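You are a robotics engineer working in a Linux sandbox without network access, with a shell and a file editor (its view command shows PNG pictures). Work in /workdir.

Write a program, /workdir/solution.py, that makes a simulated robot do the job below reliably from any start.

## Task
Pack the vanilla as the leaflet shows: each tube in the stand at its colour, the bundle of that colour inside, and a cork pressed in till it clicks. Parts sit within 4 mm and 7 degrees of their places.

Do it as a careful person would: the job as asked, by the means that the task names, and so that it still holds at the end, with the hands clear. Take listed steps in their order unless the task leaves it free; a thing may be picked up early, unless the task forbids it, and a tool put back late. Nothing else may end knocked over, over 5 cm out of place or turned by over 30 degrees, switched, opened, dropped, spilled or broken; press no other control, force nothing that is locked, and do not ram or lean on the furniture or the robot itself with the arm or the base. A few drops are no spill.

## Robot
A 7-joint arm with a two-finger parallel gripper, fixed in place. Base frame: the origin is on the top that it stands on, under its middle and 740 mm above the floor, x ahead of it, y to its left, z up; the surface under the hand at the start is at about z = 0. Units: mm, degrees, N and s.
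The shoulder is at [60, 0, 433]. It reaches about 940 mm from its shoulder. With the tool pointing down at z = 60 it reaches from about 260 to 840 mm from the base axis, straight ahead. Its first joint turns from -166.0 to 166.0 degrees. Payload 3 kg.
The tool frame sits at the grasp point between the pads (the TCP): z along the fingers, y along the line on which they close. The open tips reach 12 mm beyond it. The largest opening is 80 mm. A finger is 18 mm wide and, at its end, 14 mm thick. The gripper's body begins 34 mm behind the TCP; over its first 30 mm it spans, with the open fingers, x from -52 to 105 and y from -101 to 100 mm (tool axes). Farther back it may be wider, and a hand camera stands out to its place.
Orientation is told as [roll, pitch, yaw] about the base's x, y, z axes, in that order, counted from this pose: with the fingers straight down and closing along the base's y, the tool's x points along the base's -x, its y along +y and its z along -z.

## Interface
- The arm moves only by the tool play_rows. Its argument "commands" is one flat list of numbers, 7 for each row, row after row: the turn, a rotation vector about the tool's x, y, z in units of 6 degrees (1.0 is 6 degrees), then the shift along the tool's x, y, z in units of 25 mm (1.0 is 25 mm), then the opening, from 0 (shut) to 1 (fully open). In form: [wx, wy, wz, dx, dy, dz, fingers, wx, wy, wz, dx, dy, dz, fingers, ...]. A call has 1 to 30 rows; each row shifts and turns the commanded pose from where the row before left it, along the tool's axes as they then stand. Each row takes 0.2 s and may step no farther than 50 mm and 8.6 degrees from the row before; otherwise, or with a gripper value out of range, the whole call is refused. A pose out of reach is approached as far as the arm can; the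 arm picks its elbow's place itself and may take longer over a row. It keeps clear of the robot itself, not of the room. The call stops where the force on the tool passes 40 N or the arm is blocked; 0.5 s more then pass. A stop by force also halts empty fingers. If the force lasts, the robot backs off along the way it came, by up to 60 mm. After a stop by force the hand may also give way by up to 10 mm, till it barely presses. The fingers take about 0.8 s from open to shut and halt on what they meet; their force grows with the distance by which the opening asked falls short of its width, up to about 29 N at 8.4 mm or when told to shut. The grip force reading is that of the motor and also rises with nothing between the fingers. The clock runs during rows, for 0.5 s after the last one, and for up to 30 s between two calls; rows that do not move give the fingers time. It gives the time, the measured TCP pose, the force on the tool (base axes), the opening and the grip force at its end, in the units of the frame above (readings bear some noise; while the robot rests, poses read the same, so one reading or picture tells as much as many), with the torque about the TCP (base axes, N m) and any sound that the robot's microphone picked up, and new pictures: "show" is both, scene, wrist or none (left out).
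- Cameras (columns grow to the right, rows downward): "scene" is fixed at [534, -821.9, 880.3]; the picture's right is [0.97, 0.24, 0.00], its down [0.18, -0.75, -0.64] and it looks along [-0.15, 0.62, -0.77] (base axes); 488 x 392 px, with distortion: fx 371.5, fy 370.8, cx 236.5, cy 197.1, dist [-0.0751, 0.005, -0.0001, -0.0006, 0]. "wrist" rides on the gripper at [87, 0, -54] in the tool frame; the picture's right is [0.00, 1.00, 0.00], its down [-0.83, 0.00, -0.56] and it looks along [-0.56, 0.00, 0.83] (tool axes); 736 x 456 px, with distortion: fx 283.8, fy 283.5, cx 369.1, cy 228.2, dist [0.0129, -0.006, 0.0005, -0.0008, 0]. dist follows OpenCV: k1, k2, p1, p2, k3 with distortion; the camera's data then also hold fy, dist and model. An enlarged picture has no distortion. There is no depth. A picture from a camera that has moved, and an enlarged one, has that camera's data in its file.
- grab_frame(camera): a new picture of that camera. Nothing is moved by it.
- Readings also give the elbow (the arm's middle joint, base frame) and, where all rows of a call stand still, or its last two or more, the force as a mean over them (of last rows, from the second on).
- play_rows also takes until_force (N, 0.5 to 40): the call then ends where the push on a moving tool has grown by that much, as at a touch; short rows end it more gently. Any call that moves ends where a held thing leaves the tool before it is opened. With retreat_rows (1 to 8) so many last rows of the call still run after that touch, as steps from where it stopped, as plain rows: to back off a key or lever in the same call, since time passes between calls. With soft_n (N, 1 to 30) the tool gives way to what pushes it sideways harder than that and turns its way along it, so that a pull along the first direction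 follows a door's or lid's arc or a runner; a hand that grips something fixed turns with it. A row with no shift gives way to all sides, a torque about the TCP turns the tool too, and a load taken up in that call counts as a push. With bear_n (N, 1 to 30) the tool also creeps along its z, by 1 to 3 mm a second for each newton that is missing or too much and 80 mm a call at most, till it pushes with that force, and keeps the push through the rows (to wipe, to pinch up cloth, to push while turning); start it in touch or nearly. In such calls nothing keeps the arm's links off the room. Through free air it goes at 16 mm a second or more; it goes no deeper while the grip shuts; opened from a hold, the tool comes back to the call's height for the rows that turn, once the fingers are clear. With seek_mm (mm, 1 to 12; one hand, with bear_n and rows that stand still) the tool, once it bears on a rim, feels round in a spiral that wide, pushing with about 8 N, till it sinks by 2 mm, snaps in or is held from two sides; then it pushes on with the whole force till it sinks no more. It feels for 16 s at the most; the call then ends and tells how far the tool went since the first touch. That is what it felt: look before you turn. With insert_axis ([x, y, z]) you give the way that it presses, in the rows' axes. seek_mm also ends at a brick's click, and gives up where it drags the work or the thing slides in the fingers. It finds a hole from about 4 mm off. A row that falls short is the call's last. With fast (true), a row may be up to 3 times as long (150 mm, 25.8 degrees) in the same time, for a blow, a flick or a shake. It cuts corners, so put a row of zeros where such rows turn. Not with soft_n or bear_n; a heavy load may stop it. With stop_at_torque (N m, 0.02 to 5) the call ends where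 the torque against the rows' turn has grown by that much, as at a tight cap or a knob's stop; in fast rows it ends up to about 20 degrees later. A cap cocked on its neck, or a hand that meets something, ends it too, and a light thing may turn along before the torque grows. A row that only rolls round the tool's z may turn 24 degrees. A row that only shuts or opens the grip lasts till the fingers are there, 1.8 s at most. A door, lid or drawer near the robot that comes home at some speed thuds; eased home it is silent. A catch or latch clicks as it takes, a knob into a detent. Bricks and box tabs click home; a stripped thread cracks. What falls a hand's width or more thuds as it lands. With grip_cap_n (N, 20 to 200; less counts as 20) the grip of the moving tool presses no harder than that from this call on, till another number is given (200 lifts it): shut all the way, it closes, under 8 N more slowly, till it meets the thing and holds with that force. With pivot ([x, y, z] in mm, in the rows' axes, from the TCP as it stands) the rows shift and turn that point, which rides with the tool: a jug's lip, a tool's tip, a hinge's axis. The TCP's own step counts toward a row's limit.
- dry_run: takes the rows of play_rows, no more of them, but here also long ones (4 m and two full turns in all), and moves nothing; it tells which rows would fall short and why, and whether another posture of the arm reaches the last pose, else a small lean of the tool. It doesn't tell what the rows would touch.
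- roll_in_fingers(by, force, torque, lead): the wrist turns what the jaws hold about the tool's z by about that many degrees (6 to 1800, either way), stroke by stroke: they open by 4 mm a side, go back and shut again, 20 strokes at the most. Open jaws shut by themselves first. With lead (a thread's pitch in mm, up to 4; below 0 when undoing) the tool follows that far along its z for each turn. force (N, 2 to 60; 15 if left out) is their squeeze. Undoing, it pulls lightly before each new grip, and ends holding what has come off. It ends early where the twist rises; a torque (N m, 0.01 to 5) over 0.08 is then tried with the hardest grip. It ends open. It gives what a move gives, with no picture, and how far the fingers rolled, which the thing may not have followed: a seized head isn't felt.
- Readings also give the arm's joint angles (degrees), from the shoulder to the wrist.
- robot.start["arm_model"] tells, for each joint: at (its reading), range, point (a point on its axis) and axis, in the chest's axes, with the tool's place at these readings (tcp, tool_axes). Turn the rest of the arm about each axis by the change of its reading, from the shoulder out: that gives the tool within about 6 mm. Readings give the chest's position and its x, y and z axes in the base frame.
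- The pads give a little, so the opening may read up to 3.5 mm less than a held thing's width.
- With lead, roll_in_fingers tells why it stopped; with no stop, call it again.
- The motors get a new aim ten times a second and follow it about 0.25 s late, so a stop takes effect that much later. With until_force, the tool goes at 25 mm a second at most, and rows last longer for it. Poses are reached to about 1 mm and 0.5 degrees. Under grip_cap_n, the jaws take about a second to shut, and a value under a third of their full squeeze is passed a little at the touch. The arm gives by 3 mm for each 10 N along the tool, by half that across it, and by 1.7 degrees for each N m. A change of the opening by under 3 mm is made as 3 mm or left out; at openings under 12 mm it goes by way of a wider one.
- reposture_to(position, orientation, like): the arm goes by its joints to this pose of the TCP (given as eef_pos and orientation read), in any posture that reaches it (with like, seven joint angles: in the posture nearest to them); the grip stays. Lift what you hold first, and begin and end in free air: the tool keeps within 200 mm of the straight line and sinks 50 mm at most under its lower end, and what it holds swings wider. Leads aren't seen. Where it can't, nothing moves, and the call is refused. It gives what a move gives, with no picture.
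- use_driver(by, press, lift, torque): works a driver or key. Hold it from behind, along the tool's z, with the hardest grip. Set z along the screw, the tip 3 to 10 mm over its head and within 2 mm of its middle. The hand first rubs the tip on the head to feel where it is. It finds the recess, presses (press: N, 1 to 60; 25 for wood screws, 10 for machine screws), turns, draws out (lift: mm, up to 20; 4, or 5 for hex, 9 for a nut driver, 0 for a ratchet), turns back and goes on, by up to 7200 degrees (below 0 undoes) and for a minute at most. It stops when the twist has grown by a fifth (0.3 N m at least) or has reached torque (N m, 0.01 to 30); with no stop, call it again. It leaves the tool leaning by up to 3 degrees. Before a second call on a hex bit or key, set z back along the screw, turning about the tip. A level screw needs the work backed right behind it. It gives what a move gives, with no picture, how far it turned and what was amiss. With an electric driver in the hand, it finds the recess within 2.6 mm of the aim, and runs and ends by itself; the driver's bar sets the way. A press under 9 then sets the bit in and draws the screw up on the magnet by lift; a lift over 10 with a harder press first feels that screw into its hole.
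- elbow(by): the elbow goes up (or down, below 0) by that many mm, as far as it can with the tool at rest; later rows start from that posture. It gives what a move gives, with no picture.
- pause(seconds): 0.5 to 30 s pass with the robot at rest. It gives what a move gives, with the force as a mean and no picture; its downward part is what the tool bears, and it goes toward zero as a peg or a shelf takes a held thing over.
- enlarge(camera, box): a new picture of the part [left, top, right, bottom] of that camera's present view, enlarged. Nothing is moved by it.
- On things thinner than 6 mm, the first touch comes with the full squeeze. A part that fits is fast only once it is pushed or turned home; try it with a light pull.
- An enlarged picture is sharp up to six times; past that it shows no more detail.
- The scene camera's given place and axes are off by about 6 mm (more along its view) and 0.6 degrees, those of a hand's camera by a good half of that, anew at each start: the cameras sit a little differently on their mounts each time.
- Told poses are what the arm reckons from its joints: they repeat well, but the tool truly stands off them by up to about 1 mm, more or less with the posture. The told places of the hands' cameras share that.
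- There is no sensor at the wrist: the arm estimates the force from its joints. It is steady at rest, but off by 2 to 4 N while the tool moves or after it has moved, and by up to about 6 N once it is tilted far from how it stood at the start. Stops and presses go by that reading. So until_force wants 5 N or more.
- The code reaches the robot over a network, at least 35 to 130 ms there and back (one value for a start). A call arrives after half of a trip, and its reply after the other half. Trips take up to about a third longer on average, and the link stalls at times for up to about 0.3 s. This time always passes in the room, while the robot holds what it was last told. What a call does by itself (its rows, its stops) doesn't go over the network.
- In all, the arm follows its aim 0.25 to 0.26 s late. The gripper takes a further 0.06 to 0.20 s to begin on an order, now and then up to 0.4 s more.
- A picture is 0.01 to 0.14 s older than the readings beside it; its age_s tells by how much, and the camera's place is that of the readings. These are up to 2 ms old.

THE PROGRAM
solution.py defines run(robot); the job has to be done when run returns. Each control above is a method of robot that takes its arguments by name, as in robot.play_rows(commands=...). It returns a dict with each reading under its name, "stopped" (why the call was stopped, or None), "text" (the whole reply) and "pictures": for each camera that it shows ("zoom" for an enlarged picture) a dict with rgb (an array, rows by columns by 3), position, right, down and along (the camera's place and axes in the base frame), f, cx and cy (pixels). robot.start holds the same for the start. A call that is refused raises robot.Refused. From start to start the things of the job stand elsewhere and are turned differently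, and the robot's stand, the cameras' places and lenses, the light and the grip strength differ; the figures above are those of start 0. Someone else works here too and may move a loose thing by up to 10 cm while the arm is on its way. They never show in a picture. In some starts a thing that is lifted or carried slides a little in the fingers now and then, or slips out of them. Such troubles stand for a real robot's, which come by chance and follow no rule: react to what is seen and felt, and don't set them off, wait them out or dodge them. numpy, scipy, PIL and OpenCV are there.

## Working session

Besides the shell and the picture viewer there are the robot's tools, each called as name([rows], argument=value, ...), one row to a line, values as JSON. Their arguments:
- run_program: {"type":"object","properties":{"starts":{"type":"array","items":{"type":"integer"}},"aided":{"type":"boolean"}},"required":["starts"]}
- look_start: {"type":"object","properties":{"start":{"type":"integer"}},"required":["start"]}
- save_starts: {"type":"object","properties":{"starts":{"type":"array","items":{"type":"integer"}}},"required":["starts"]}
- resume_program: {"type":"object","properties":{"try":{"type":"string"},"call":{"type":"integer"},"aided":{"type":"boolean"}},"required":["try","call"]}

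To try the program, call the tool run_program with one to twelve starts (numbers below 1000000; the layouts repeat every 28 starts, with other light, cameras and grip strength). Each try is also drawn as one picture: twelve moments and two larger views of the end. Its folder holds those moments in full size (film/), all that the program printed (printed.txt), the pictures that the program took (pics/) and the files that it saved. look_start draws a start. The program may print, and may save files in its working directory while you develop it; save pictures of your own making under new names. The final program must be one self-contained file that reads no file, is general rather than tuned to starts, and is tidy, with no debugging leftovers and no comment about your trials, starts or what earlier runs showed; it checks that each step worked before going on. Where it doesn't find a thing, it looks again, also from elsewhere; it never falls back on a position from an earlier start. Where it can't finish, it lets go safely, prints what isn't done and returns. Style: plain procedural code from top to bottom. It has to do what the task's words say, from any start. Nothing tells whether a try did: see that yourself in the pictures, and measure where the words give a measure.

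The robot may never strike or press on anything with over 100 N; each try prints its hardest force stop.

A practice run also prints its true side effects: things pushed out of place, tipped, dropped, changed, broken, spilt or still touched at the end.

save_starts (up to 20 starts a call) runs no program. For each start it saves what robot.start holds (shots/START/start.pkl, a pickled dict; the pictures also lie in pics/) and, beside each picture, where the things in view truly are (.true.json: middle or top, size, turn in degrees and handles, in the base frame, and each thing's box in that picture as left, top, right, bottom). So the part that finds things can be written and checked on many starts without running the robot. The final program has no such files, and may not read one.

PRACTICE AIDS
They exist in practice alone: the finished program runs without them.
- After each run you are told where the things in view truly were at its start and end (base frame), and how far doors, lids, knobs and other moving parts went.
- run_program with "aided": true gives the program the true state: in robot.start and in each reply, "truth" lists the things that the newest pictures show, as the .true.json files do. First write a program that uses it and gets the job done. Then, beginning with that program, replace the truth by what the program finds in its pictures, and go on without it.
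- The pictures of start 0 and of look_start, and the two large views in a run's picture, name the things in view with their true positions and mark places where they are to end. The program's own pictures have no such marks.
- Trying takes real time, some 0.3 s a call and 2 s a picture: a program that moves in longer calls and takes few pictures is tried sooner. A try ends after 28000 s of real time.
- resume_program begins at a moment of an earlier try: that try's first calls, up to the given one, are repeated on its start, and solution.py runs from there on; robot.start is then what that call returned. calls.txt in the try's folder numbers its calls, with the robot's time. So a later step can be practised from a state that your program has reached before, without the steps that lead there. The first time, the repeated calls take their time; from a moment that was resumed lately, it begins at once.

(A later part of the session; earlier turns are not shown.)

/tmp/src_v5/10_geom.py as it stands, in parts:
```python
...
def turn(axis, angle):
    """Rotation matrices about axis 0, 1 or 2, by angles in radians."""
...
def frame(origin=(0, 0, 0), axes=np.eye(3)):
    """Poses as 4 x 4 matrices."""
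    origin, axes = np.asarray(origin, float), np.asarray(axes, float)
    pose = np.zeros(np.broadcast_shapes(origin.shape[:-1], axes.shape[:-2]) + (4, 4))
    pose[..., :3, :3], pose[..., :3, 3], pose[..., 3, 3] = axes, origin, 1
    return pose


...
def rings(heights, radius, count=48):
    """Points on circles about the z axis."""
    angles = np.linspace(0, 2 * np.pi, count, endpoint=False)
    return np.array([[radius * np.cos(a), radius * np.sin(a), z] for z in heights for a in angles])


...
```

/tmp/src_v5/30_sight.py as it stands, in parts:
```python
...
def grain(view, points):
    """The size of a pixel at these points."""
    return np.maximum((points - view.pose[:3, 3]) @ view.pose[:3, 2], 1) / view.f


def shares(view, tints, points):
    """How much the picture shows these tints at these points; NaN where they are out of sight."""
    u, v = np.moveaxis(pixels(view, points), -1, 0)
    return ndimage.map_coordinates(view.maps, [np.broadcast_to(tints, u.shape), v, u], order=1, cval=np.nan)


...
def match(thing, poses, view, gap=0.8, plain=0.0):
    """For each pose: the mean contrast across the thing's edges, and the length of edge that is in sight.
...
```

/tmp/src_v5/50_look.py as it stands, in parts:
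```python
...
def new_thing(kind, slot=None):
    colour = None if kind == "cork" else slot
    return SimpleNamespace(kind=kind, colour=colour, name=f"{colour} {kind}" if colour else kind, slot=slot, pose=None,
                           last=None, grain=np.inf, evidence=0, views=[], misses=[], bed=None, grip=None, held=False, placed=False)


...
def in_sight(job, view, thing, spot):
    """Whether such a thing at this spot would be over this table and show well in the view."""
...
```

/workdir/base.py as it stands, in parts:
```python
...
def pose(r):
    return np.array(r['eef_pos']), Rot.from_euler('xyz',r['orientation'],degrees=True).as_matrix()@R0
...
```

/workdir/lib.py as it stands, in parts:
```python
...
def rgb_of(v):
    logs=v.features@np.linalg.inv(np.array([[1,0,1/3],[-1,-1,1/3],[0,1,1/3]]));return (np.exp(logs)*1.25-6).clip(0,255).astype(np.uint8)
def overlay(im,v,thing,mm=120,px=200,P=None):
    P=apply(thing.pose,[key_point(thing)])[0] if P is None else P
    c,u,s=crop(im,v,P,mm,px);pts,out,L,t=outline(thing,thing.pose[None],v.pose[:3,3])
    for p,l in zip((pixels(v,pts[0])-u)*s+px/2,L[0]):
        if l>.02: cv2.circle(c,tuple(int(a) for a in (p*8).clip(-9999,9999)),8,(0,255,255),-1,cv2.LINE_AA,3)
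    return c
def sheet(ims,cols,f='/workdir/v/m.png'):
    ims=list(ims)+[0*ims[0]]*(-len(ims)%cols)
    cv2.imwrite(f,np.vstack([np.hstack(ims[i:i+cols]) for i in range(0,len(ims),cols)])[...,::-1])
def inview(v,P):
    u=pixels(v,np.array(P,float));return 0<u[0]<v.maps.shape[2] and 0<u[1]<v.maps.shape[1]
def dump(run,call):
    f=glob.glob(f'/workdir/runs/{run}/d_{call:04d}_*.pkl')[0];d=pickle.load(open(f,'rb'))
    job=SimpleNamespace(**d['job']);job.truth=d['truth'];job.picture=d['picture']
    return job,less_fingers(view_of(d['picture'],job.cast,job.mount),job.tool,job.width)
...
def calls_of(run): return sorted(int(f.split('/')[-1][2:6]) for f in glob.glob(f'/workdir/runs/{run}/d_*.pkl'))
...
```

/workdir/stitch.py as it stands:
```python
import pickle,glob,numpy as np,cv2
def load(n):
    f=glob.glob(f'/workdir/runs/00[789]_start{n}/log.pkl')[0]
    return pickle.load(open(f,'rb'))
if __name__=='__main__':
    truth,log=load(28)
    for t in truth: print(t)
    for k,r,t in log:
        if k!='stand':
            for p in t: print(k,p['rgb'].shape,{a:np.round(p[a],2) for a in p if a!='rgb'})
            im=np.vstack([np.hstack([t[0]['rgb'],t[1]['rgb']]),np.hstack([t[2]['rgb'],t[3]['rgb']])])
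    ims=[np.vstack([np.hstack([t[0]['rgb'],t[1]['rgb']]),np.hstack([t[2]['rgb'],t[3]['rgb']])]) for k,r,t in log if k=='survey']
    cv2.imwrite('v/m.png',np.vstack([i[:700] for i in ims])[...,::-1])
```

run_program(starts=[78,79,80,81,82,83,57])

```text
start 78: the program ran to its end; ended at 739 s after 428 calls; force stops 0; side effects: none; picture: runs/020_start78/film.png
truly, at the start (base frame, mm): vanilla stand middle [509.0, 184.0, 17.0], turned -46.0 degrees; red label tube middle [615.0, 223.0, 75.0], turned 150.0 degrees; red tied vanilla bundle middle [318.0, -35.0, 22.0], turned -149.0 degrees; yellow label tube middle [632.0, 381.0, 75.0], turned -119.0 degrees; yellow tied vanilla bundle middle [407.0, 19.0, 22.0], turned -149.0 degrees; green label tube middle [695.0, 226.0, 75.0], turned -36.0 degrees; green tied vanilla bundle middle [273.0, -62.0, 22.0], turned -149.0 degrees; blue label tube middle [712.0, 410.0, 75.0], turned 173.0 degrees; blue tied vanilla bundle middle [362.0, -8.0, 22.0], turned -149.0 degrees; cork stopper middle [403.0, 145.0, 13.0], turned -94.0 degrees; cork stopper middle [228.0, -195.0, 13.0], turned -147.0 degrees; cork stopper middle [195.0, 7.0, 13.0], turned 147.0 degrees; cork stopper middle [352.0, 279.0, 13.0], turned -47.0 degrees; vanilla leaflet middle [713.0, 18.0, 133.0], turned -138.0 degrees; drying rest middle [340.0, -22.0, 7.0], turned -149.0 degrees; orange middle [396.0, -396.0, 35.0], turned -135.0 degrees
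truly, at the end (base frame, mm): vanilla stand middle [509.0, 184.0, 17.0], turned -46.0 degrees; red label tube middle [440.0, 256.0, 83.0], turned 150.0 degrees; red tied vanilla bundle middle [440.0, 254.0, 77.0], turned 78.0 degrees; yellow label tube middle [487.0, 208.0, 83.0], turned -119.0 degrees; yellow tied vanilla bundle middle [484.0, 207.0, 77.0], turned -90.0 degrees; green label tube middle [532.0, 161.0, 83.0], turned -35.0 degrees; green tied vanilla bundle middle [531.0, 160.0, 77.0], turned 67.0 degrees; blue label tube middle [578.0, 114.0, 83.0], turned 150.0 degrees; blue tied vanilla bundle middle [578.0, 115.0, 77.0], turned -22.0 degrees; cork stopper middle [487.0, 208.0, 159.0], turned -94.0 degrees; cork stopper middle [440.0, 256.0, 159.0], turned 31.0 degrees; cork stopper middle [532.0, 161.0, 159.0], turned 135.0 degrees; cork stopper middle [578.0, 114.0, 159.0], turned -83.0 degrees; drying rest middle [340.0, -22.0, 7.0], turned -149.0 degrees; vanilla leaflet middle [713.0, 18.0, 133.0], turned -138.0 degrees
All four tubes are in the stand, filled and corked.

start 79: the program ran to its end; ended at 753 s after 444 calls; force stops 0; side effects: none; picture: runs/020_start79/film.png
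truly, at the start (base frame, mm): vanilla stand middle [209.0, -283.0, 17.0], turned -30.0 degrees; red label tube middle [332.0, -126.0, 75.0], turned 6.0 degrees; red tied vanilla bundle middle [287.0, -560.0, 22.0], turned -84.0 degrees; yellow label tube middle [294.0, 15.0, 75.0], turned 53.0 degrees; yellow tied vanilla bundle middle [276.0, -457.0, 22.0], turned -84.0 degrees; green label tube middle [182.0, -88.0, 75.0], turned -19.0 degrees; green tied vanilla bundle middle [292.0, -612.0, 22.0], turned -84.0 degrees; blue label tube middle [262.0, -69.0, 75.0], turned 68.0 degrees; blue tied vanilla bundle middle [281.0, -508.0, 22.0], turned -84.0 degrees; cork stopper middle [281.0, -725.0, 13.0], turned 146.0 degrees; cork stopper middle [107.0, -595.0, 13.0], turned -128.0 degrees; cork stopper middle [395.0, -532.0, 13.0], turned -134.0 degrees; cork stopper middle [451.0, -617.0, 13.0], turned 9.0 degrees; drying rest middle [284.0, -534.0, 7.0], turned -84.0 degrees
truly, at the end (base frame, mm): vanilla stand middle [209.0, -283.0, 17.0], turned -30.0 degrees; red label tube middle [124.0, -233.0, 83.0], turned 39.0 degrees; red tied vanilla bundle middle [124.0, -233.0, 77.0], turned 170.0 degrees; yellow label tube middle [180.0, -266.0, 83.0], turned -115.0 degrees; yellow tied vanilla bundle middle [180.0, -266.0, 77.0], turned 174.0 degrees; green label tube middle [238.0, -299.0, 83.0], turned -43.0 degrees; green tied vanilla bundle middle [238.0, -302.0, 77.0], turned 172.0 degrees; blue label tube middle [294.0, -333.0, 83.0], turned 175.0 degrees; blue tied vanilla bundle middle [295.0, -333.0, 77.0], turned -174.0 degrees; cork stopper middle [124.0, -233.0, 159.0], turned -96.0 degrees; cork stopper middle [294.0, -333.0, 159.0], turned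 -92.0 degrees; cork stopper middle [180.0, -266.0, 159.0], turned -117.0 degrees; cork stopper middle [238.0, -299.0, 159.0], turned 9.0 degrees; drying rest middle [284.0, -534.0, 7.0], turned -84.0 degrees; vanilla leaflet middle [533.0, -208.0, 133.0], turned -88.0 degrees
All four tubes are in the stand, filled and corked.

start 80: the program ran to its end; ended at 695 s after 418 calls; force stops 0; side effects: none; picture: runs/020_start80/film.png
truly, at the start (base frame, mm): vanilla stand middle [441.0, 224.0, 17.0], turned 49.0 degrees; red label tube middle [629.0, 286.0, 75.0], turned -24.0 degrees; red tied vanilla bundle middle [275.0, -56.0, 22.0], turned -119.0 degrees; yellow label tube middle [612.0, 441.0, 75.0], turned -72.0 degrees; yellow tied vanilla bundle middle [326.0, 35.0, 22.0], turned -119.0 degrees; green label tube middle [429.0, 335.0, 75.0], turned -27.0 degrees; green tied vanilla bundle middle [250.0, -101.0, 22.0], turned -119.0 degrees; blue label tube middle [715.0, 288.0, 75.0], turned -135.0 degrees; blue tied vanilla bundle middle [300.0, -10.0, 22.0], turned -119.0 degrees; cork stopper middle [249.0, 338.0, 13.0], turned 145.0 degrees; cork stopper middle [249.0, 225.0, 13.0], turned -154.0 degrees; cork stopper middle [368.0, 273.0, 13.0], turned 28.0 degrees; cork stopper middle [340.0, 396.0, 13.0], turned -23.0 degrees; vanilla leaflet middle [729.0, 111.0, 133.0], turned -134.0 degrees; drying rest middle [288.0, -33.0, 7.0], turned -119.0 degrees
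truly, at the end (base frame, mm): vanilla stand middle [441.0, 224.0, 17.0], turned 49.0 degrees; red label tube middle [377.0, 150.0, 83.0], turned -25.0 degrees; red tied vanilla bundle middle [378.0, 149.0, 77.0], turned 77.0 degrees; yellow label tube middle [419.0, 199.0, 83.0], turned -84.0 degrees; yellow tied vanilla bundle middle [420.0, 200.0, 77.0], turned 90.0 degrees; green label tube middle [463.0, 249.0, 83.0], turned -75.0 degrees; green tied vanilla bundle middle [464.0, 249.0, 77.0], turned 81.0 degrees; blue label tube middle [506.0, 299.0, 83.0], turned -146.0 degrees; blue tied vanilla bundle middle [507.0, 298.0, 77.0], turned 80.0 degrees; cork stopper middle [377.0, 150.0, 159.0], turned 97.0 degrees; cork stopper middle [419.0, 199.0, 159.0], turned -166.0 degrees; cork stopper middle [506.0, 299.0, 159.0], turned 32.0 degrees; cork stopper middle [463.0, 249.0, 159.0], turned -65.0 degrees; vanilla leaflet middle [729.0, 111.0, 133.0], turned -134.0 degrees
All four tubes are in the stand, filled and corked.

start 81: the program ran to its end; ended at 701 s after 426 calls; force stops 0; side effects: none; picture: runs/020_start81/film.png
truly, at the start (base frame, mm): vanilla stand middle [299.0, 521.0, 17.0], turned -78.0 degrees; red label tube middle [427.0, 591.0, 75.0], turned 25.0 degrees; red tied vanilla bundle middle [338.0, 206.0, 22.0], turned -88.0 degrees; yellow label tube middle [343.0, 799.0, 75.0], turned -74.0 degrees; yellow tied vanilla bundle middle [334.0, 310.0, 22.0], turned -88.0 degrees; green label tube middle [275.0, 801.0, 75.0], turned 123.0 degrees; green tied vanilla bundle middle [340.0, 154.0, 22.0], turned -88.0 degrees; blue label tube middle [424.0, 697.0, 75.0], turned 4.0 degrees; blue tied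 vanilla bundle middle [336.0, 258.0, 22.0], turned -88.0 degrees; cork stopper middle [414.0, 482.0, 13.0], turned 147.0 degrees; cork stopper middle [140.0, 592.0, 13.0], turned -162.0 degrees; cork stopper middle [222.0, 191.0, 13.0], turned -76.0 degrees; cork stopper middle [192.0, 521.0, 13.0], turned 18.0 degrees
truly, at the end (base frame, mm): vanilla stand middle [299.0, 521.0, 17.0], turned -78.0 degrees; red label tube middle [279.0, 618.0, 83.0], turned 36.0 degrees; red tied vanilla bundle middle [276.0, 617.0, 77.0], turned 97.0 degrees; yellow label tube middle [291.0, 553.0, 83.0], turned -14.0 degrees; yellow tied vanilla bundle middle [289.0, 555.0, 77.0], turned 62.0 degrees; green label tube middle [306.0, 489.0, 83.0], turned 123.0 degrees; green tied vanilla bundle middle [305.0, 490.0, 77.0], turned 102.0 degrees; blue label tube middle [319.0, 424.0, 83.0], turned 64.0 degrees; blue tied vanilla bundle middle [318.0, 423.0, 77.0], turned 114.0 degrees; cork stopper middle [279.0, 618.0, 159.0], turned 171.0 degrees; cork stopper middle [319.0, 424.0, 159.0], turned 174.0 degrees; cork stopper middle [291.0, 553.0, 159.0], turned -149.0 degrees; cork stopper middle [306.0, 489.0, 159.0], turned 5.0 degrees; drying rest middle [337.0, 232.0, 7.0], turned -88.0 degrees; vanilla leaflet middle [568.0, 580.0, 133.0], turned -88.0 degrees
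All four tubes are in the stand, filled and corked.

start 82: the program ran to its end; ended at 626 s after 391 calls; force stops 0; side effects: none; picture: runs/020_start82/film.png
truly, at the start (base frame, mm): vanilla stand middle [450.0, 136.0, 17.0], turned 10.0 degrees; red label tube middle [359.0, 251.0, 75.0], turned -135.0 degrees; red tied vanilla bundle middle [741.0, 239.0, 22.0], turned -4.0 degrees; yellow label tube middle [167.0, 285.0, 75.0], turned 108.0 degrees; yellow tied vanilla bundle middle [637.0, 246.0, 22.0], turned -4.0 degrees; green label tube middle [276.0, 308.0, 75.0], turned -67.0 degrees; green tied vanilla bundle middle [793.0, 236.0, 22.0], turned -4.0 degrees; blue label tube middle [133.0, 351.0, 75.0], turned -88.0 degrees; blue tied vanilla bundle middle [689.0, 243.0, 22.0], turned -4.0 degrees; cork stopper middle [662.0, -33.0, 13.0], turned -51.0 degrees; cork stopper middle [466.0, 261.0, 13.0], turned 128.0 degrees; cork stopper middle [622.0, 31.0, 13.0], turned 18.0 degrees; cork stopper middle [708.0, 381.0, 13.0], turned -159.0 degrees; drying rest middle [715.0, 241.0, 7.0], turned -4.0 degrees
truly, at the end (base frame, mm): vanilla stand middle [450.0, 136.0, 17.0], turned 10.0 degrees; red label tube middle [352.0, 118.0, 83.0], turned -135.0 degrees; red tied vanilla bundle middle [353.0, 118.0, 77.0], turned -102.0 degrees; yellow label tube middle [418.0, 130.0, 83.0], turned 48.0 degrees; yellow tied vanilla bundle middle [416.0, 131.0, 77.0], turned 78.0 degrees; green label tube middle [482.0, 142.0, 83.0], turned -103.0 degrees; green tied vanilla bundle middle [484.0, 142.0, 77.0], turned -114.0 degrees; blue label tube middle [548.0, 154.0, 83.0], turned -160.0 degrees; blue tied vanilla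 bundle middle [545.0, 155.0, 77.0], turned -115.0 degrees; cork stopper middle [418.0, 130.0, 159.0], turned -26.0 degrees; cork stopper middle [482.0, 142.0, 159.0], turned 116.0 degrees; cork stopper middle [352.0, 118.0, 159.0], turned 17.0 degrees; cork stopper middle [548.0, 154.0, 159.0], turned -171.0 degrees; drying rest middle [715.0, 241.0, 7.0], turned -4.0 degrees
All four tubes are in the stand, filled and corked.

start 83: the program ran to its end; ended at 623 s after 396 calls; force stops 0; side effects: none; picture: runs/020_start83/film.png
truly, at the start (base frame, mm): vanilla stand middle [348.0, 292.0, 17.0], turned -8.0 degrees; red label tube middle [183.0, 446.0, 75.0], turned -17.0 degrees; red tied vanilla bundle middle [648.0, 282.0, 22.0], turned -7.0 degrees; yellow label tube middle [103.0, 328.0, 75.0], turned 63.0 degrees; yellow tied vanilla bundle middle [544.0, 294.0, 22.0], turned -7.0 degrees; green label tube middle [286.0, 174.0, 75.0], turned 112.0 degrees; green tied vanilla bundle middle [699.0, 276.0, 22.0], turned -7.0 degrees; blue label tube middle [30.0, 426.0, 75.0], turned 110.0 degrees; blue tied vanilla bundle middle [596.0, 288.0, 22.0], turned -7.0 degrees; cork stopper middle [832.0, 161.0, 13.0], turned 55.0 degrees; cork stopper middle [448.0, 406.0, 13.0], turned 81.0 degrees; cork stopper middle [350.0, 134.0, 13.0], turned 56.0 degrees; cork stopper middle [632.0, 159.0, 13.0], turned -130.0 degrees; vanilla leaflet middle [331.0, 587.0, 133.0], turned -1.0 degrees; mug middle [-170.0, 590.0, 48.0], turned 150.0 degrees
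truly, at the end (base frame, mm): vanilla stand middle [348.0, 292.0, 17.0], turned -8.0 degrees; red label tube middle [251.0, 307.0, 83.0], turned -18.0 degrees; red tied vanilla bundle middle [248.0, 307.0, 77.0], turned 128.0 degrees; yellow label tube middle [315.0, 297.0, 83.0], turned 15.0 degrees; yellow tied vanilla bundle middle [314.0, 299.0, 77.0], turned 114.0 degrees; green label tube middle [381.0, 288.0, 83.0], turned -32.0 degrees; green tied vanilla bundle middle [380.0, 289.0, 77.0], turned -90.0 degrees; blue label tube middle [446.0, 278.0, 83.0], turned 50.0 degrees; blue tied vanilla bundle middle [447.0, 279.0, 77.0], turned 68.0 degrees; cork stopper middle [315.0, 297.0, 159.0], turned 175.0 degrees; cork stopper middle [251.0, 307.0, 159.0], turned 105.0 degrees; cork stopper middle [381.0, 288.0, 159.0], turned 32.0 degrees; cork stopper middle [446.0, 278.0, 159.0], turned -107.0 degrees; drying rest middle [622.0, 285.0, 7.0], turned -7.0 degrees; vanilla leaflet middle [331.0, 587.0, 133.0], turned -1.0 degrees
All four tubes are in the stand, filled and corked.

start 57: the program ran to its end; ended at 699 s after 425 calls; force stops 0; side effects: none; picture: runs/020_start57/film.png
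truly, at the start (base frame, mm): vanilla stand middle [195.0, -235.0, 17.0], turned -14.0 degrees; red label tube middle [420.0, -89.0, 75.0], turned -159.0 degrees; red tied vanilla bundle middle [362.0, -583.0, 22.0], turned -65.0 degrees; yellow label tube middle [235.0, 47.0, 75.0], turned -62.0 degrees; yellow tied vanilla bundle middle [317.0, -489.0, 22.0], turned -65.0 degrees; green label tube middle [244.0, -100.0, 75.0], turned 1.0 degrees; green tied vanilla bundle middle [384.0, -630.0, 22.0], turned -65.0 degrees; blue label tube middle [476.0, -37.0, 75.0], turned -140.0 degrees; blue tied vanilla bundle middle [340.0, -536.0, 22.0], turned -65.0 degrees; cork stopper middle [148.0, -720.0, 13.0], turned 96.0 degrees; cork stopper middle [128.0, -454.0, 13.0], turned -90.0 degrees; cork stopper middle [227.0, -389.0, 13.0], turned -165.0 degrees; cork stopper middle [322.0, -768.0, 13.0], turned 157.0 degrees
truly, at the end (base frame, mm): vanilla stand middle [195.0, -235.0, 17.0], turned -14.0 degrees; red label tube middle [98.0, -210.0, 83.0], turned 9.0 degrees; red tied vanilla bundle middle [99.0, -211.0, 77.0], turned -174.0 degrees; yellow label tube middle [162.0, -227.0, 83.0], turned -123.0 degrees; yellow tied vanilla bundle middle [164.0, -228.0, 77.0], turned 174.0 degrees; green label tube middle [226.0, -243.0, 83.0], turned -96.0 degrees; green tied vanilla bundle middle [226.0, -244.0, 77.0], turned 174.0 degrees; blue label tube middle [291.0, -259.0, 83.0], turned 173.0 degrees; blue tied vanilla bundle middle [291.0, -260.0, 77.0], turned -174.0 degrees; cork stopper middle [291.0, -259.0, 159.0], turned 112.0 degrees; cork stopper middle [226.0, -243.0, 159.0], turned -92.0 degrees; cork stopper middle [162.0, -227.0, 159.0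], turned -177.0 degrees; cork stopper middle [98.0, -210.0, 159.0], turned -71.0 degrees; drying rest middle [351.0, -560.0, 7.0], turned -65.0 degrees; vanilla leaflet middle [582.0, -423.0, 133.0], turned -94.0 degrees
All four tubes are in the stand, filled and corked.
```

View /workdir/runs/020_start81/film.png

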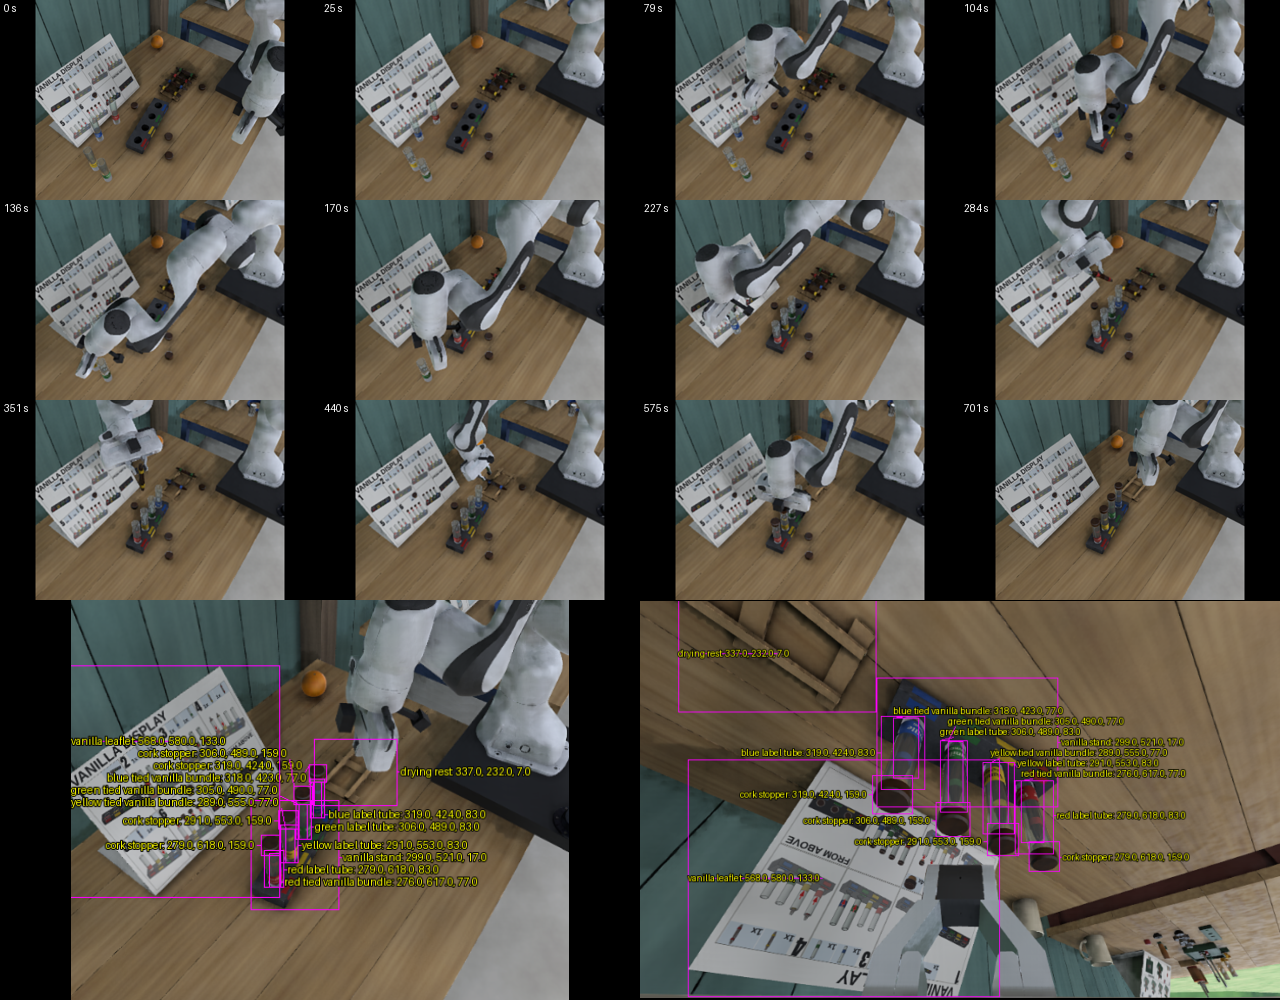

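```bash
cd /workdir; cp solution.py /tmp/final_v5.py; for s in 78 79 80 81 82 83 57; do echo $s $(grep -c snap runs/020_start$s/calls.txt) $(wc -l < runs/020_start$s/calls.txt); done; head -c 1500 runs/020_start81/calls.txt; ls runs/020_start81
```

```text
78 0 428
79 0 441
80 0 418
81 0 426
82 0 391
83 0 396
57 0 423
1 2.0 s play_rows
2 3.7 s reposture_to
3 5.3 s reposture_to
4 7.0 s reposture_to
5 8.0 s play_rows
6 8.1 s enlarge
7 8.3 s enlarge
8 8.4 s enlarge
9 8.6 s enlarge
10 10.2 s reposture_to
11 11.8 s reposture_to
12 12.8 s play_rows
13 12.9 s enlarge
14 13.1 s enlarge
15 13.2 s enlarge
16 13.3 s enlarge
17 14.9 s reposture_to
18 16.6 s reposture_to
19 17.6 s play_rows
20 17.7 s enlarge
21 17.9 s enlarge
22 18.0 s enlarge
23 18.1 s enlarge
24 25.1 s reposture_to
25 26.9 s reposture_to
26 28.7 s reposture_to
27 30.3 s play_rows
28 30.4 s grab_frame
29 32.5 s reposture_to
30 34.3 s reposture_to
31 36.1 s reposture_to
32 36.9 s play_rows
33 37.0 s grab_frame
34 39.2 s reposture_to
35 41.2 s reposture_to
36 43.1 s reposture_to
37 45.0 s reposture_to
38 46.9 s reposture_to
39 47.8 s play_rows
40 47.9 s grab_frame
41 78.8 s reposture_to
42 79.7 s play_rows
43 79.8 s grab_frame
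44 83.4 s play_rows
45 84.9 s reposture_to
46 85.8 s play_rows
47 85.9 s grab_frame
48 89.5 s play_rows
49 92.3 s play_rows
50 94.0 s play_rows
51 96.2 s play_rows
52 97.5 s reposture_to
53 99.5 s reposture_to
54 101.0 s play_rows
55 101.2 s grab_frame
56 104.0 s play_rows
57 108.2 s play_rows
58 108.4 s grab_frame
59 110.2 s play_rows
60 112.0 s play_rows
61 113.9 s reposture_to
62 114.8 s play_rows
63 114.9 s grab_frame
64 120.7 s reposture_to
65 122.7 s reposture_to
66 123.5 s play_rows
67 123.7 s grab_frame
68 126.5 s play_rows
69 128.9 s reposture_to
70 130.0 s reposture_to
71 130.8 s play_rows
72 130.9 s gracalls.txt
film
film.png
pics
printed.txt
solution.py
```

```bash
cd /workdir; cat lib.py; cat /tmp/a.py; cat tcork.py; cat scork.py; ls runs | tr '\n' ' '; du -sh runs
```

```text
import glob,pickle,time,sys
for _f in sorted(glob.glob('/workdir/src/*.py')): exec(compile(open(_f).read(),_f,'exec'))
from stitch import load
N=sorted(int(f.split('start')[1]) for f in glob.glob('/workdir/runs/00[78]_start*'))
SHOW=np.array([[255,0,0],[255,255,0],[0,200,0],[0,0,255],[140,0,140],[80,20,60],[0,0,0],[255,255,255],[255,140,0],[170,130,80],[90,110,120],[0,0,0],[0,0,0],[0,0,0],[0,0,0],[0,0,0],[0,0,0]],np.float32)
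def tint_image(v): return np.einsum('kij,kc->ijc',np.nan_to_num(v.maps),SHOW).clip(0,255).astype(np.uint8)
def Thing(kind,colour=None,pose=None): return SimpleNamespace(kind=kind,colour=colour,pose=pose,held=False)
def layout(n):
    import os
    if not os.path.exists('/tmp/layouts.pkl'):
        import json
        A={k:{} for k in range(28)}
        def add(k,L):
            for t in L: A[k].setdefault((t['name'],tuple(t['centre'])),t)
        for k in range(28):
            for f in glob.glob(f'/workdir/shots/{k}/**/*.true.json',recursive=True):
                j=json.load(open(f));add(k,j if isinstance(j,list) else j.get('things',j.get('truth')))
        for m in N: add(m%28,load(m)[0])
        pickle.dump({k:list(v.values()) for k,v in A.items()},open('/tmp/layouts.pkl','wb'))
    return pickle.load(open('/tmp/layouts.pkl','rb'))[n%28]
def tool_of(r): return frame(r['eef_pos'],Rotation.from_euler('xyz',r['orientation'],degrees=True).as_matrix()@DOWN_AXES)
def crop(im,v,P,mm,px=160):
    u=pixels(v,np.array(P,float));s=px/(mm/grain(v,np.array(P,float)))
    return cv2.warpAffine(im,np.array([[s,0,px/2-u[0]*s],[0,s,px/2-u[1]*s]]),(px,px),flags=cv2.INTER_CUBIC),u,s
def rgb_of(v):
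    logs=v.features@np.linalg.inv(np.array([[1,0,1/3],[-1,-1,1/3],[0,1,1/3]]));return (np.exp(logs)*1.25-6).clip(0,255).astype(np.uint8)
def overlay(im,v,thing,mm=120,px=200,P=None):
    P=apply(thing.pose,[key_point(thing)])[0] if P is None else P
    c,u,s=crop(im,v,P,mm,px);pts,out,L,t=outline(thing,thing.pose[None],v.pose[:3,3])
    for p,l in zip((pixels(v,pts[0])-u)*s+px/2,L[0]):
        if l>.02: cv2.circle(c,tuple(int(a) for a in (p*8).clip(-9999,9999)),8,(0,255,255),-1,cv2.LINE_AA,3)
    return c
def sheet(ims,cols,f='/workdir/v/m.png'):
    ims=list(ims)+[0*ims[0]]*(-len(ims)%cols)
    cv2.imwrite(f,np.vstack([np.hstack(ims[i:i+cols]) for i in range(0,len(ims),cols)])[...,::-1])
def inview(v,P):
    u=pixels(v,np.array(P,float));return 0<u[0]<v.maps.shape[2] and 0<u[1]<v.maps.shape[1]
def dump(run,call):
    f=glob.glob(f'/workdir/runs/{run}/d_{call:04d}_*.pkl')[0];d=pickle.load(open(f,'rb'))
    job=SimpleNamespace(**d['job']);job.truth=d['truth'];job.picture=d['picture']
    return job,less_fingers(view_of(d['picture'],job.cast,job.mount),job.tool,job.width)
def named(job,name): return [t for t in job.things if t.name==name]
def calls_of(run): return sorted(int(f.split('/')[-1][2:6]) for f in glob.glob(f'/workdir/runs/{run}/d_*.pkl'))
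def fine_image(v): return (np.nan_to_num(np.stack([v.maps[-2],v.maps[-2]-v.maps[-3],v.maps[-3]],-1))*255).clip(0,255).astype(np.uint8)

def shots_of(run):
    import json
    from PIL import Image
    fs=sorted(glob.glob(f'/workdir/runs/{run}/pics/*_zoom.json'));T=[]
    for f in fs:
        j=json.load(open(f));j['rgb']=np.array(Image.open(f[:-4]+'png').convert('RGB'));T.append(j)
    return [stitched(T[k:k+4]) for k in range(0,len(T)-3,4)]
import sys; sys.path.insert(0,'/workdir')
from lib import *
ims=[]
for run,cs in (('019_start15',(440,445,451,455,462,470,475)),('019_start2',[c for c in calls_of('019_start2') if 582<c<612])):
  for c in cs:
    job,v=dump(run,c);th=[t for t in named(job,'cork') if not t.placed][0]
    T=[t for t in job.truth if 'cork' in t['name'] and t['centre'][2]<40]
    if not T: print(run,c,'no truth');continue
    P=np.array(T[0]['centre']);S=sightings(th,v,[],lambda s:norm(s-P)<40)
    print(run,c,T[0]['tilt'],'grain',grain(v,P).round(2),[(round(e),round(k,2),int(np.degrees(np.arccos(p[2,2].clip(-1,1))).round()),round(norm(apply(p,[[0,0,13.5]])[0]-P))) for e,k,p in S])
    im=(255*(rgb_of(v)/255.)**.7).astype(np.uint8)
    if S: th.pose=S[0][2]
    ims.append(np.vstack([crop(im,v,P,70,170)[0],overlay(fine_image(v),v,th,70,170,P) if S else crop(fine_image(v),v,P,70,170)[0]]))
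sheet(ims,len(ims))
from lib import *
def one(a):
    run,c=a;job,v=dump(run,c)
    if not hasattr(job,'cast') or job.leaflet.pose is None or any(t.held for t in job.things): return [],[]
    T=[t for t in job.truth if 'cork' in t['name'] and t['centre'][2]<60]
    C=np.array([t['centre'] for t in T]+[[9e3,0,0]],float);th=new_thing('cork')
    hidden=[job.stand]+[t for t in job.things if t.placed]
    S=sightings(th,v,hidden,lambda p:in_sight(job,v,th,p));out=[];got=[];im=None
    for ev,con,pose in S:
        p=apply(pose,[[0,0,13.5]])[0]
        if ev<5 or any(norm(p-g)<28 for g in got): continue
        got.append(p);d=norm(C-p);k=d.argmin();th.pose=pose
        im=rgb_of(v) if im is None else im
        out.append(dict(run=run,c=c,ev=ev,con=con,pose=pose,d=d[k],tilt=T[k]['tilt'] if d[k]<25 else None,grain=grain(v,p),plain=match(th,pose[None],v,plain=1)[0][0],seen=match(th,pose[None],v)[1][0],im=overlay(im,v,th,90,120),raw=crop(im,v,spot_of(th,pose),90,120)[0]))
    missed=[]
    for t in T:
        p=np.array(t['centre'],float)
        if in_sight(job,v,th,p+[0,0,5]) and np.isfinite(shares(v,0,p+rings([0],22,8))).all() and not any(o['ev']>17 and o['con']>.5 and norm(apply(o['pose'],[[0,0,13.5]])[0]-p)<25 for o in out):
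            im=rgb_of(v) if im is None else im
            missed.append(dict(run=run,c=c,tilt=t['tilt'],grain=grain(v,p),raw=crop(im,v,p,90,120)[0],fine=crop(fine_image(v),v,p,90,120)[0]))
    return out,missed
if __name__=='__main__':
    from multiprocessing import Pool
    runs=[r.split('/')[-1] for a in sys.argv[1:] for r in sorted(glob.glob('runs/'+a))]
    with Pool(2) as p: R=p.map(one,[(r,c) for r in runs for c in calls_of(r)[3:] if not(r=='016_start5' and 125<c<190)],4)
    O=sum((r[0] for r in R),[]);M=sum((r[1] for r in R),[]);pickle.dump((O,M),open('/tmp/cork.pkl','wb'))
    ok=[o for o in O if o['ev']>17 and o['con']>.5]
    wrong=[o for o in ok if o['tilt'] is not None and abs(np.degrees(np.arccos(np.clip(o['pose'][2,2],-1,1)))-o['tilt'])>20]
    print('accepted',len(ok),'false',sum(o['tilt'] is None for o in ok),'wrong rest',len(wrong),'missed',len(M))
from lib import *
O,M=pickle.load(open('/tmp/cork.pkl','rb'))
ok=[o for o in O if o['ev']>17 and o['con']>.5]
tl=lambda o:np.degrees(np.arccos(np.clip(o['pose'][2,2],-1,1)))
def lab(im,*t):
    im=im.copy()
    for k,x in enumerate(t): cv2.putText(im,x,(1,10+105*k),0,.36,(255,255,0),1)
    return im
bad=[o for o in ok if o['tilt'] is None]+[o for o in ok if o['tilt'] is not None and abs(tl(o)-o['tilt'])>20]
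ims=[lab(o['im'],f"{o['run'][9:]}/{o['c']} g{o['grain']:.1f} {o['tilt']}",f"{o['ev']:.0f} {o['con']:.2f} {o['plain']:.2f} t{tl(o):.0f}") for o in bad][:36]
ims+=[0*ims[0]]*(-len(ims)%12)
M=sorted(M,key=lambda m:m['grain'])
ims+=[lab(np.vstack([m['raw'][25:85],m['fine'][25:85]]),f"{m['run'][9:]}/{m['c']} g{m['grain']:.1f} {m['tilt']}") for m in M[:60]]
sheet(ims,12)
print(np.percentile([m['grain'] for m in M],[10,25,50,75,90]))
good=[o for o in ok if o['tilt'] is not None and abs(tl(o)-o['tilt'])<=20]
for k in 'ev con plain d grain'.split(): print(k,np.round(np.percentile([o[k] for o in good],[1,5,25,50,75,95]),2))
003_start2 004_start2 005_start19 005_start5 006_start0 007_start28 007_start29 007_start30 007_start31 007_start32 007_start33 007_start34 007_start35 007_start36 007_start37 007_start38 007_start39 008_start41 008_start42 008_start43 008_start44 008_start46 008_start47 008_start50 008_start51 008_start52 008_start53 009_start0 010_start0 011_start0 012_start0 013_start0 013_start1 013_start2 013_start3 014_start0 015_start0 016_start1 016_start19 016_start4 016_start5 016_start6 016_start7 016_start8 016_start9 017_start10 017_start11 017_start12 017_start13 017_start14 017_start15 017_start16 017_start17 017_start18 017_start20 018_start11 019_start0 019_start15 019_start16 019_start18 019_start2 019_start21 019_start3 020_start57 020_start78 020_start79 020_start80 020_start81 020_start82 020_start83 4.5G	runs
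```

```bash
cd /workdir; export OMP_NUM_THREADS=1 OPENBLAS_NUM_THREADS=1; timeout 300 python3 /tmp/a.py; df -h /workdir | tail -1
```

```text
019_start15 440 64 grain 0.89 [(17, np.float64(0.5), 180, 4), (12, np.float64(0.43), 65, 7), (5, np.float64(0.36), 90, 4), (4, np.float64(0.33), 0, 6)]
019_start15 445 64 grain 0.5 [(7, np.float64(0.41), 90, 2), (-1, np.float64(0.29), 65, 11), (-9, np.float64(0.2), 180, 9), (-19, np.float64(0.15), 0, 3)]
019_start15 451 64 grain 0.86 [(1, np.float64(0.31), 90, 7), (0, np.float64(0.3), 65, 8)]
019_start15 455 64 grain 1.21 [(24, np.float64(0.58), 65, 3), (18, np.float64(0.47), 0, 6), (16, np.float64(0.5), 90, 3), (9, np.float64(0.41), 180, 6)]
019_start15 462 64 grain 0.52 [(2, np.float64(0.32), 0, 7), (1, np.float64(0.31), 180, 4), (1, np.float64(0.31), 65, 3), (0, np.float64(0.31), 90, 7)]
019_start15 470 64 grain 0.87 [(24, np.float64(0.7), 65, 1), (4, np.float64(0.35), 90, 18), (2, np.float64(0.32), 0, 5)]
019_start15 475 64 grain 0.5 [(10, np.float64(0.45), 90, 6), (8, np.float64(0.46), 65, 2), (-16, np.float64(0.12), 180, 3), (-18, np.float64(0.16), 0, 10)]
019_start2 589 64 grain 0.89 [(15, np.float64(0.47), 65, 2), (10, np.float64(0.42), 180, 7), (3, np.float64(0.33), 90, 6), (-3, np.float64(0.27), 0, 6)]
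019_start2 593 64 grain 1.19 [(12, np.float64(0.56), 65, 1), (8, np.float64(0.4), 90, 15), (-6, np.float64(0.24), 0, 10)]
019_start2 599 64 grain 1.0 [(12, np.float64(0.55), 90, 3), (9, np.float64(0.41), 65, 7), (6, np.float64(0.37), 180, 3), (-8, np.float64(0.23), 0, 6)]
019_start2 603 64 grain 1.39 [(18, np.float64(0.68), 65, 2), (10, np.float64(0.45), 90, 8), (-5, np.float64(0.25), 180, 11)]
019_start2 606 64 grain 0.88 [(9, np.float64(0.46), 65, 2), (5, np.float64(0.37), 90, 15), (-14, np.float64(0.16), 0, 6)]
019_start2 610 64 grain 0.49 [(-1, np.float64(0.29), 0, 5), (-2, np.float64(0.27), 65, 2), (-6, np.float64(0.23), 90, 16)]
/dev/vda        252G  6.1G   76G   8% /
```

View /workdir/v/m.png

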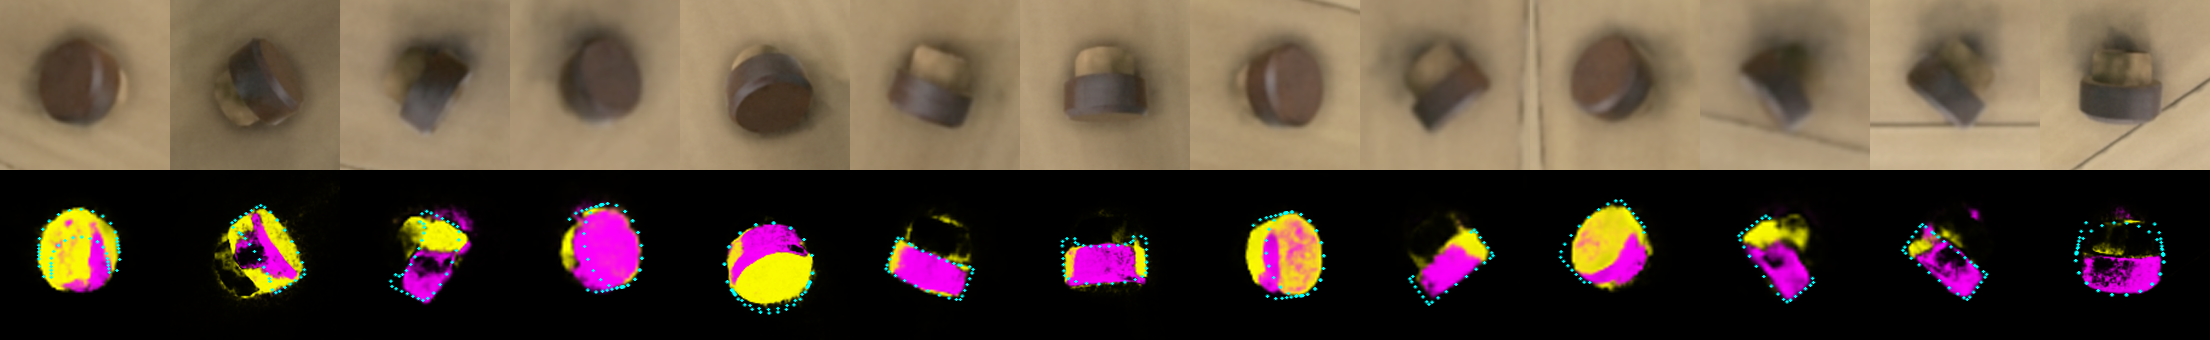

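```bash
cd /workdir; export OMP_NUM_THREADS=1 OPENBLAS_NUM_THREADS=1; cat > /tmp/b.py <<'E'
import sys; sys.path.insert(0,'/workdir')
from lib import *
out=[]
for run in sorted(r.split('/')[-1] for r in glob.glob('runs/01[6-9]_*')):
    for c in calls_of(run):
        if run=='016_start5' and 125<c<190: continue
        d=pickle.load(open(glob.glob(f'runs/{run}/d_{c:04d}_*')[0],'rb'))
        if any(t.held and t.kind=='cork' for t in d['job']['things']): continue
        for t in d['truth']:
            if 'cork' in t['name'] and t['centre'][2]<40 and t['tilt']>10: out.append((run,c,t))
print(len(out)); print(out[0][2])
import collections
print(collections.Counter((r,t['tilt'],tuple(t['centre'])) for r,c,t in out))
pickle.dump(out,open('/tmp/lying.pkl','wb'))
E
timeout 500 python3 /tmp/b.py
```

```text
473
{'name': 'cork stopper', 'centre': [65.0, -635.0, 13.0], 'size': [34.0, 34.0, 27.0], 'yaw': 21.0, 'tilt': 180, 'foot_top_z': [0.0, 27.0]}
Counter({('016_start1', 180, (65.0, -635.0, 13.0)): 108, ('017_start10', 180, (364.0, -373.0, 13.0)): 61, ('016_start8', 64, (97.0, -380.0, 16.0)): 45, ('017_start10', 180, (194.0, 346.0, 13.0)): 29, ('017_start14', 180, (-11.0, -268.0, 13.0)): 17, ('017_start13', 83, (689.0, 367.0, 17.0)): 14, ('019_start2', 69, (275.0, 388.0, 16.0)): 14, ('017_start12', 180, (157.0, -198.0, 13.0)): 7, ('019_start15', 64, (95.0, 582.0, 15.0)): 7, ('019_start2', 64, (60.0, 737.0, 16.0)): 6, ('017_start14', 90, (44.0, -713.0, 17.0)): 4, ('017_start10', 180, (534.0, 23.0, 13.0)): 3, ('017_start10', 180, (627.0, -425.0, 13.0)): 3, ('017_start10', 180, (522.0, -375.0, 13.0)): 3, ('017_start12', 116, (102.0, -682.0, 20.0)): 3, ('017_start12', 64, (45.0, -521.0, 16.0)): 3, ('017_start13', 180, (412.0, 187.0, 13.0)): 3, ('017_start13', 180, (590.0, -9.0, 13.0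)): 3, ('017_start13', 64, (801.0, 286.0, 16.0)): 3, ('017_start14', 180, (103.0, -380.0, 13.0)): 3, ('019_start15', 180, (-47.0, 443.0, 13.0)): 3, ('019_start18', 180, (332.0, -207.0, 13.0)): 3, ('017_start10', 180, (302.0, -414.0, 13.0)): 2, ('017_start10', 180, (480.0, -495.0, 13.0)): 2, ('017_start10', 180, (367.0, -372.0, 13.0)): 2, ('017_start10', 180, (489.0, -472.0, 13.0)): 2, ('017_start10', 180, (382.0, -393.0, 13.0)): 2, ('017_start10', 180, (277.0, 262.0, 13.0)): 2, ('017_start10', 180, (432.0, -442.0, 13.0)): 2, ('017_start10', 180, (270.0, 277.0, 13.0)): 2, ('017_start10', 180, (366.0, -331.0, 13.0)): 2, ('017_start10', 180, (199.0, 351.0, 13.0)): 2, ('017_start10', 180, (354.0, -360.0, 13.0)): 2, ('017_start10', 180, (482.0, -464.0, 13.0)): 2, ('017_start10', 180, (188.0, 353.0, 13.0)): 2, ('017_start10', 180, (565.0, -481.0, 13.0)): 2, ('017_start10', 180, (283.0, 241.0, 13.0)): 2, ('017_start10', 180, (548.0, -488.0, 13.0)): 2, ('017_start10', 180, (285.0, 268.0, 13.0)): 2, ('017_start10', 180, (563.0, -477.0, 13.0)): 2, ('017_start10', 180, (285.0, 304.0, 13.0)): 2, ('017_start10', 180, (572.0, -464.0, 13.0)): 2, ('017_start10', 180, (174.0, 351.0, 13.0)): 2, ('017_start10', 180, (520.0, -480.0, 13.0)): 2, ('017_start10', 180, (285.0, 252.0, 13.0)): 2, ('017_start10', 180, (495.0, -498.0, 13.0)): 2, ('017_start10', 180, (550.0, -538.0, 13.0)): 2, ('017_start10', 180, (487.0, -279.0, 13.0)): 2, ('017_start10', 180, (527.0, -473.0, 13.0)): 2, ('017_start10', 180, (458.0, -280.0, 13.0)): 2, ('017_start10', 180, (508.0, -496.0, 13.0)): 2, ('017_start10', 180, (476.0, -270.0, 13.0)): 2, ('017_start10', 180, (485.0, -495.0, 13.0)): 2, ('017_start10', 180, (514.0, -6.0, 13.0)): 2, ('017_start10', 180, (518.0, -506.0, 13.0)): 2, ('017_start10', 180, (467.0, -313.0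, 13.0)): 2, ('017_start10', 180, (518.0, -490.0, 13.0)): 2, ('017_start10', 180, (452.0, -291.0, 13.0)): 2, ('017_start12', 180, (68.0, -480.0, 13.0)): 2, ('017_start12', 180, (9.0, -300.0, 13.0)): 2, ('017_start12', 180, (35.0, -489.0, 13.0)): 2, ('017_start12', 180, (111.0, -303.0, 13.0)): 2, ('017_start12', 180, (20.0, -474.0, 13.0)): 2, ('017_start12', 180, (73.0, -666.0, 13.0)): 2, ('017_start12', 180, (25.0, -464.0, 13.0)): 2, ('017_start12', 180, (337.0, 106.0, 13.0)): 2, ('017_start13', 180, (452.0, -2.0, 13.0)): 2, ('017_start13', 180, (9.0, 377.0, 13.0)): 2, ('017_start13', 180, (-64.0, 366.0, 13.0)): 2, ('017_start13', 180, (491.0, 5.0, 13.0)): 2, ('017_start13', 180, (731.0, 19.0, 13.0)): 2, ('017_start13', 180, (537.0, 52.0, 13.0)): 2, ('017_start13', 180, (-97.0, 368.0, 13.0)): 2, ('017_start13', 180, (464.0, 6.0, 13.0)): 2, ('017_start13', 180, (641.0, 17.0, 13.0)): 2, ('017_start13', 180, (422.0, -4.0, 13.0)): 2, ('017_start14', 180, (324.0, -26.0, 13.0)): 2, ('017_start14', 180, (-32.0, -427.0, 13.0)): 2, ('017_start14', 180, (308.0, -74.0, 13.0)): 2, ('017_start14', 180, (-13.0, -489.0, 13.0)): 2, ('019_start18', 64, (432.0, 341.0, 16.0)): 2, ('019_start2', 64, (405.0, 549.0, 15.0)): 2, ('019_start2', 180, (313.0, 399.0, 13.0)): 2, ('019_start2', 180, (39.0, 496.0, 13.0)): 2, ('017_start10', 180, (349.0, -371.0, 13.0)): 1, ('017_start13', 180, (494.0, 3.0, 13.0)): 1, ('017_start13', 180, (600.0, 26.0, 13.0)): 1, ('019_start2', 90, (286.0, 384.0, 17.0)): 1})
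```

```bash
cd /workdir; export OMP_NUM_THREADS=1 OPENBLAS_NUM_THREADS=1; cat > /tmp/c.py <<'E'
import sys,collections; sys.path.insert(0,'/workdir')
from lib import *
L=pickle.load(open('/tmp/lying.pkl','rb'))
G=collections.defaultdict(list)
for r,c,t in L:
    if t['tilt']<130: G[(r,t['tilt'],tuple(t['centre']),t['yaw'])].append(c)
D=[];ims=[]
for (r,tilt,C,yaw),cs in G.items():
    C=np.array(C);V=[]
    for c in cs:
        job,v=dump(r,c)
        if inview(v,C) and grain(v,C)<1.45 and np.isfinite(shares(v,0,C+rings([0],22,8))).all() and in_sight(job,v,new_thing('cork'),C): V.append((c,v))
    if not V: continue
    V=V[:14]
    th=new_thing('cork')
    poses=frame(C,turn(2,np.radians(np.arange(0,360,4)))@turn(1,np.radians(tilt)))@frame([0,0,-13.5])
    sc=sum(np.prod(match(th,poses,v,1.5,0.4),0) for c,v in V);pose=poses[sc.argmax()]
    print(r,tilt,C,yaw,'bearing',4*sc.argmax(),len(V),[round(match(th,pose[None],v)[0][0],2) for c,v in V])
    th.pose=pose
    for c,v in V:
        D.append((r,c,pose))
    for c,v in sorted(V,key=lambda a:grain(a[1],C))[:3]:
        im=(255*(rgb_of(v)/255.)**.7).astype(np.uint8)
        ims.append(overlay(im,v,th,60,180,C))
pickle.dump(D,open('/tmp/lyingD.pkl','wb'));sheet(ims,9)
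E
timeout 500 python3 /tmp/c.py | sed 's/np.float64//g'
```

```text
016_start8 64 [  97. -380.   16.] -21.0 bearing 352 13 [(0.24), (0.19), (0.2), (0.25), (0.19), (0.23), (0.23), (0.26), (0.19), (0.19), (0.13), (0.14), (0.19)]
017_start12 116 [ 102. -682.   20.] -37.0 bearing 112 3 [(0.71), (0.7), (0.56)]
017_start12 64 [  45. -521.   16.] -31.0 bearing 280 2 [(0.6), (0.3)]
017_start13 83 [689. 367.  17.] 40.0 bearing 88 13 [(0.49), (0.44), (0.72), (0.78), (0.74), (0.72), (0.76), (0.38), (0.57), (0.46), (0.76), (0.74), (0.75)]
017_start13 64 [801. 286.  16.] 141.0 bearing 240 3 [(0.58), (0.5), (0.6)]
017_start14 90 [  44. -713.   17.] 8.0 bearing 284 4 [(0.66), (0.67), (0.54), (0.27)]
019_start15 64 [ 95. 582.  15.] -176.0 bearing 260 7 [(0.43), (0.61), (0.54), (0.52), (0.36), (0.7), (0.42)]
019_start18 64 [432. 341.  16.] -106.0 bearing 180 2 [(0.64), (0.62)]
019_start2 64 [405. 549.  15.] -50.0 bearing 208 2 [(0.5), (0.59)]
019_start2 69 [275. 388.  16.] 49.0 bearing 40 3 [(0.33), (0.63), (0.56)]
019_start2 90 [286. 384.  17.] 128.0 bearing 48 1 [(0.5)]
019_start2 64 [ 60. 737.  16.] 179.0 bearing 128 6 [(0.42), (0.48), (0.33), (0.44), (0.51), (0.27)]
```

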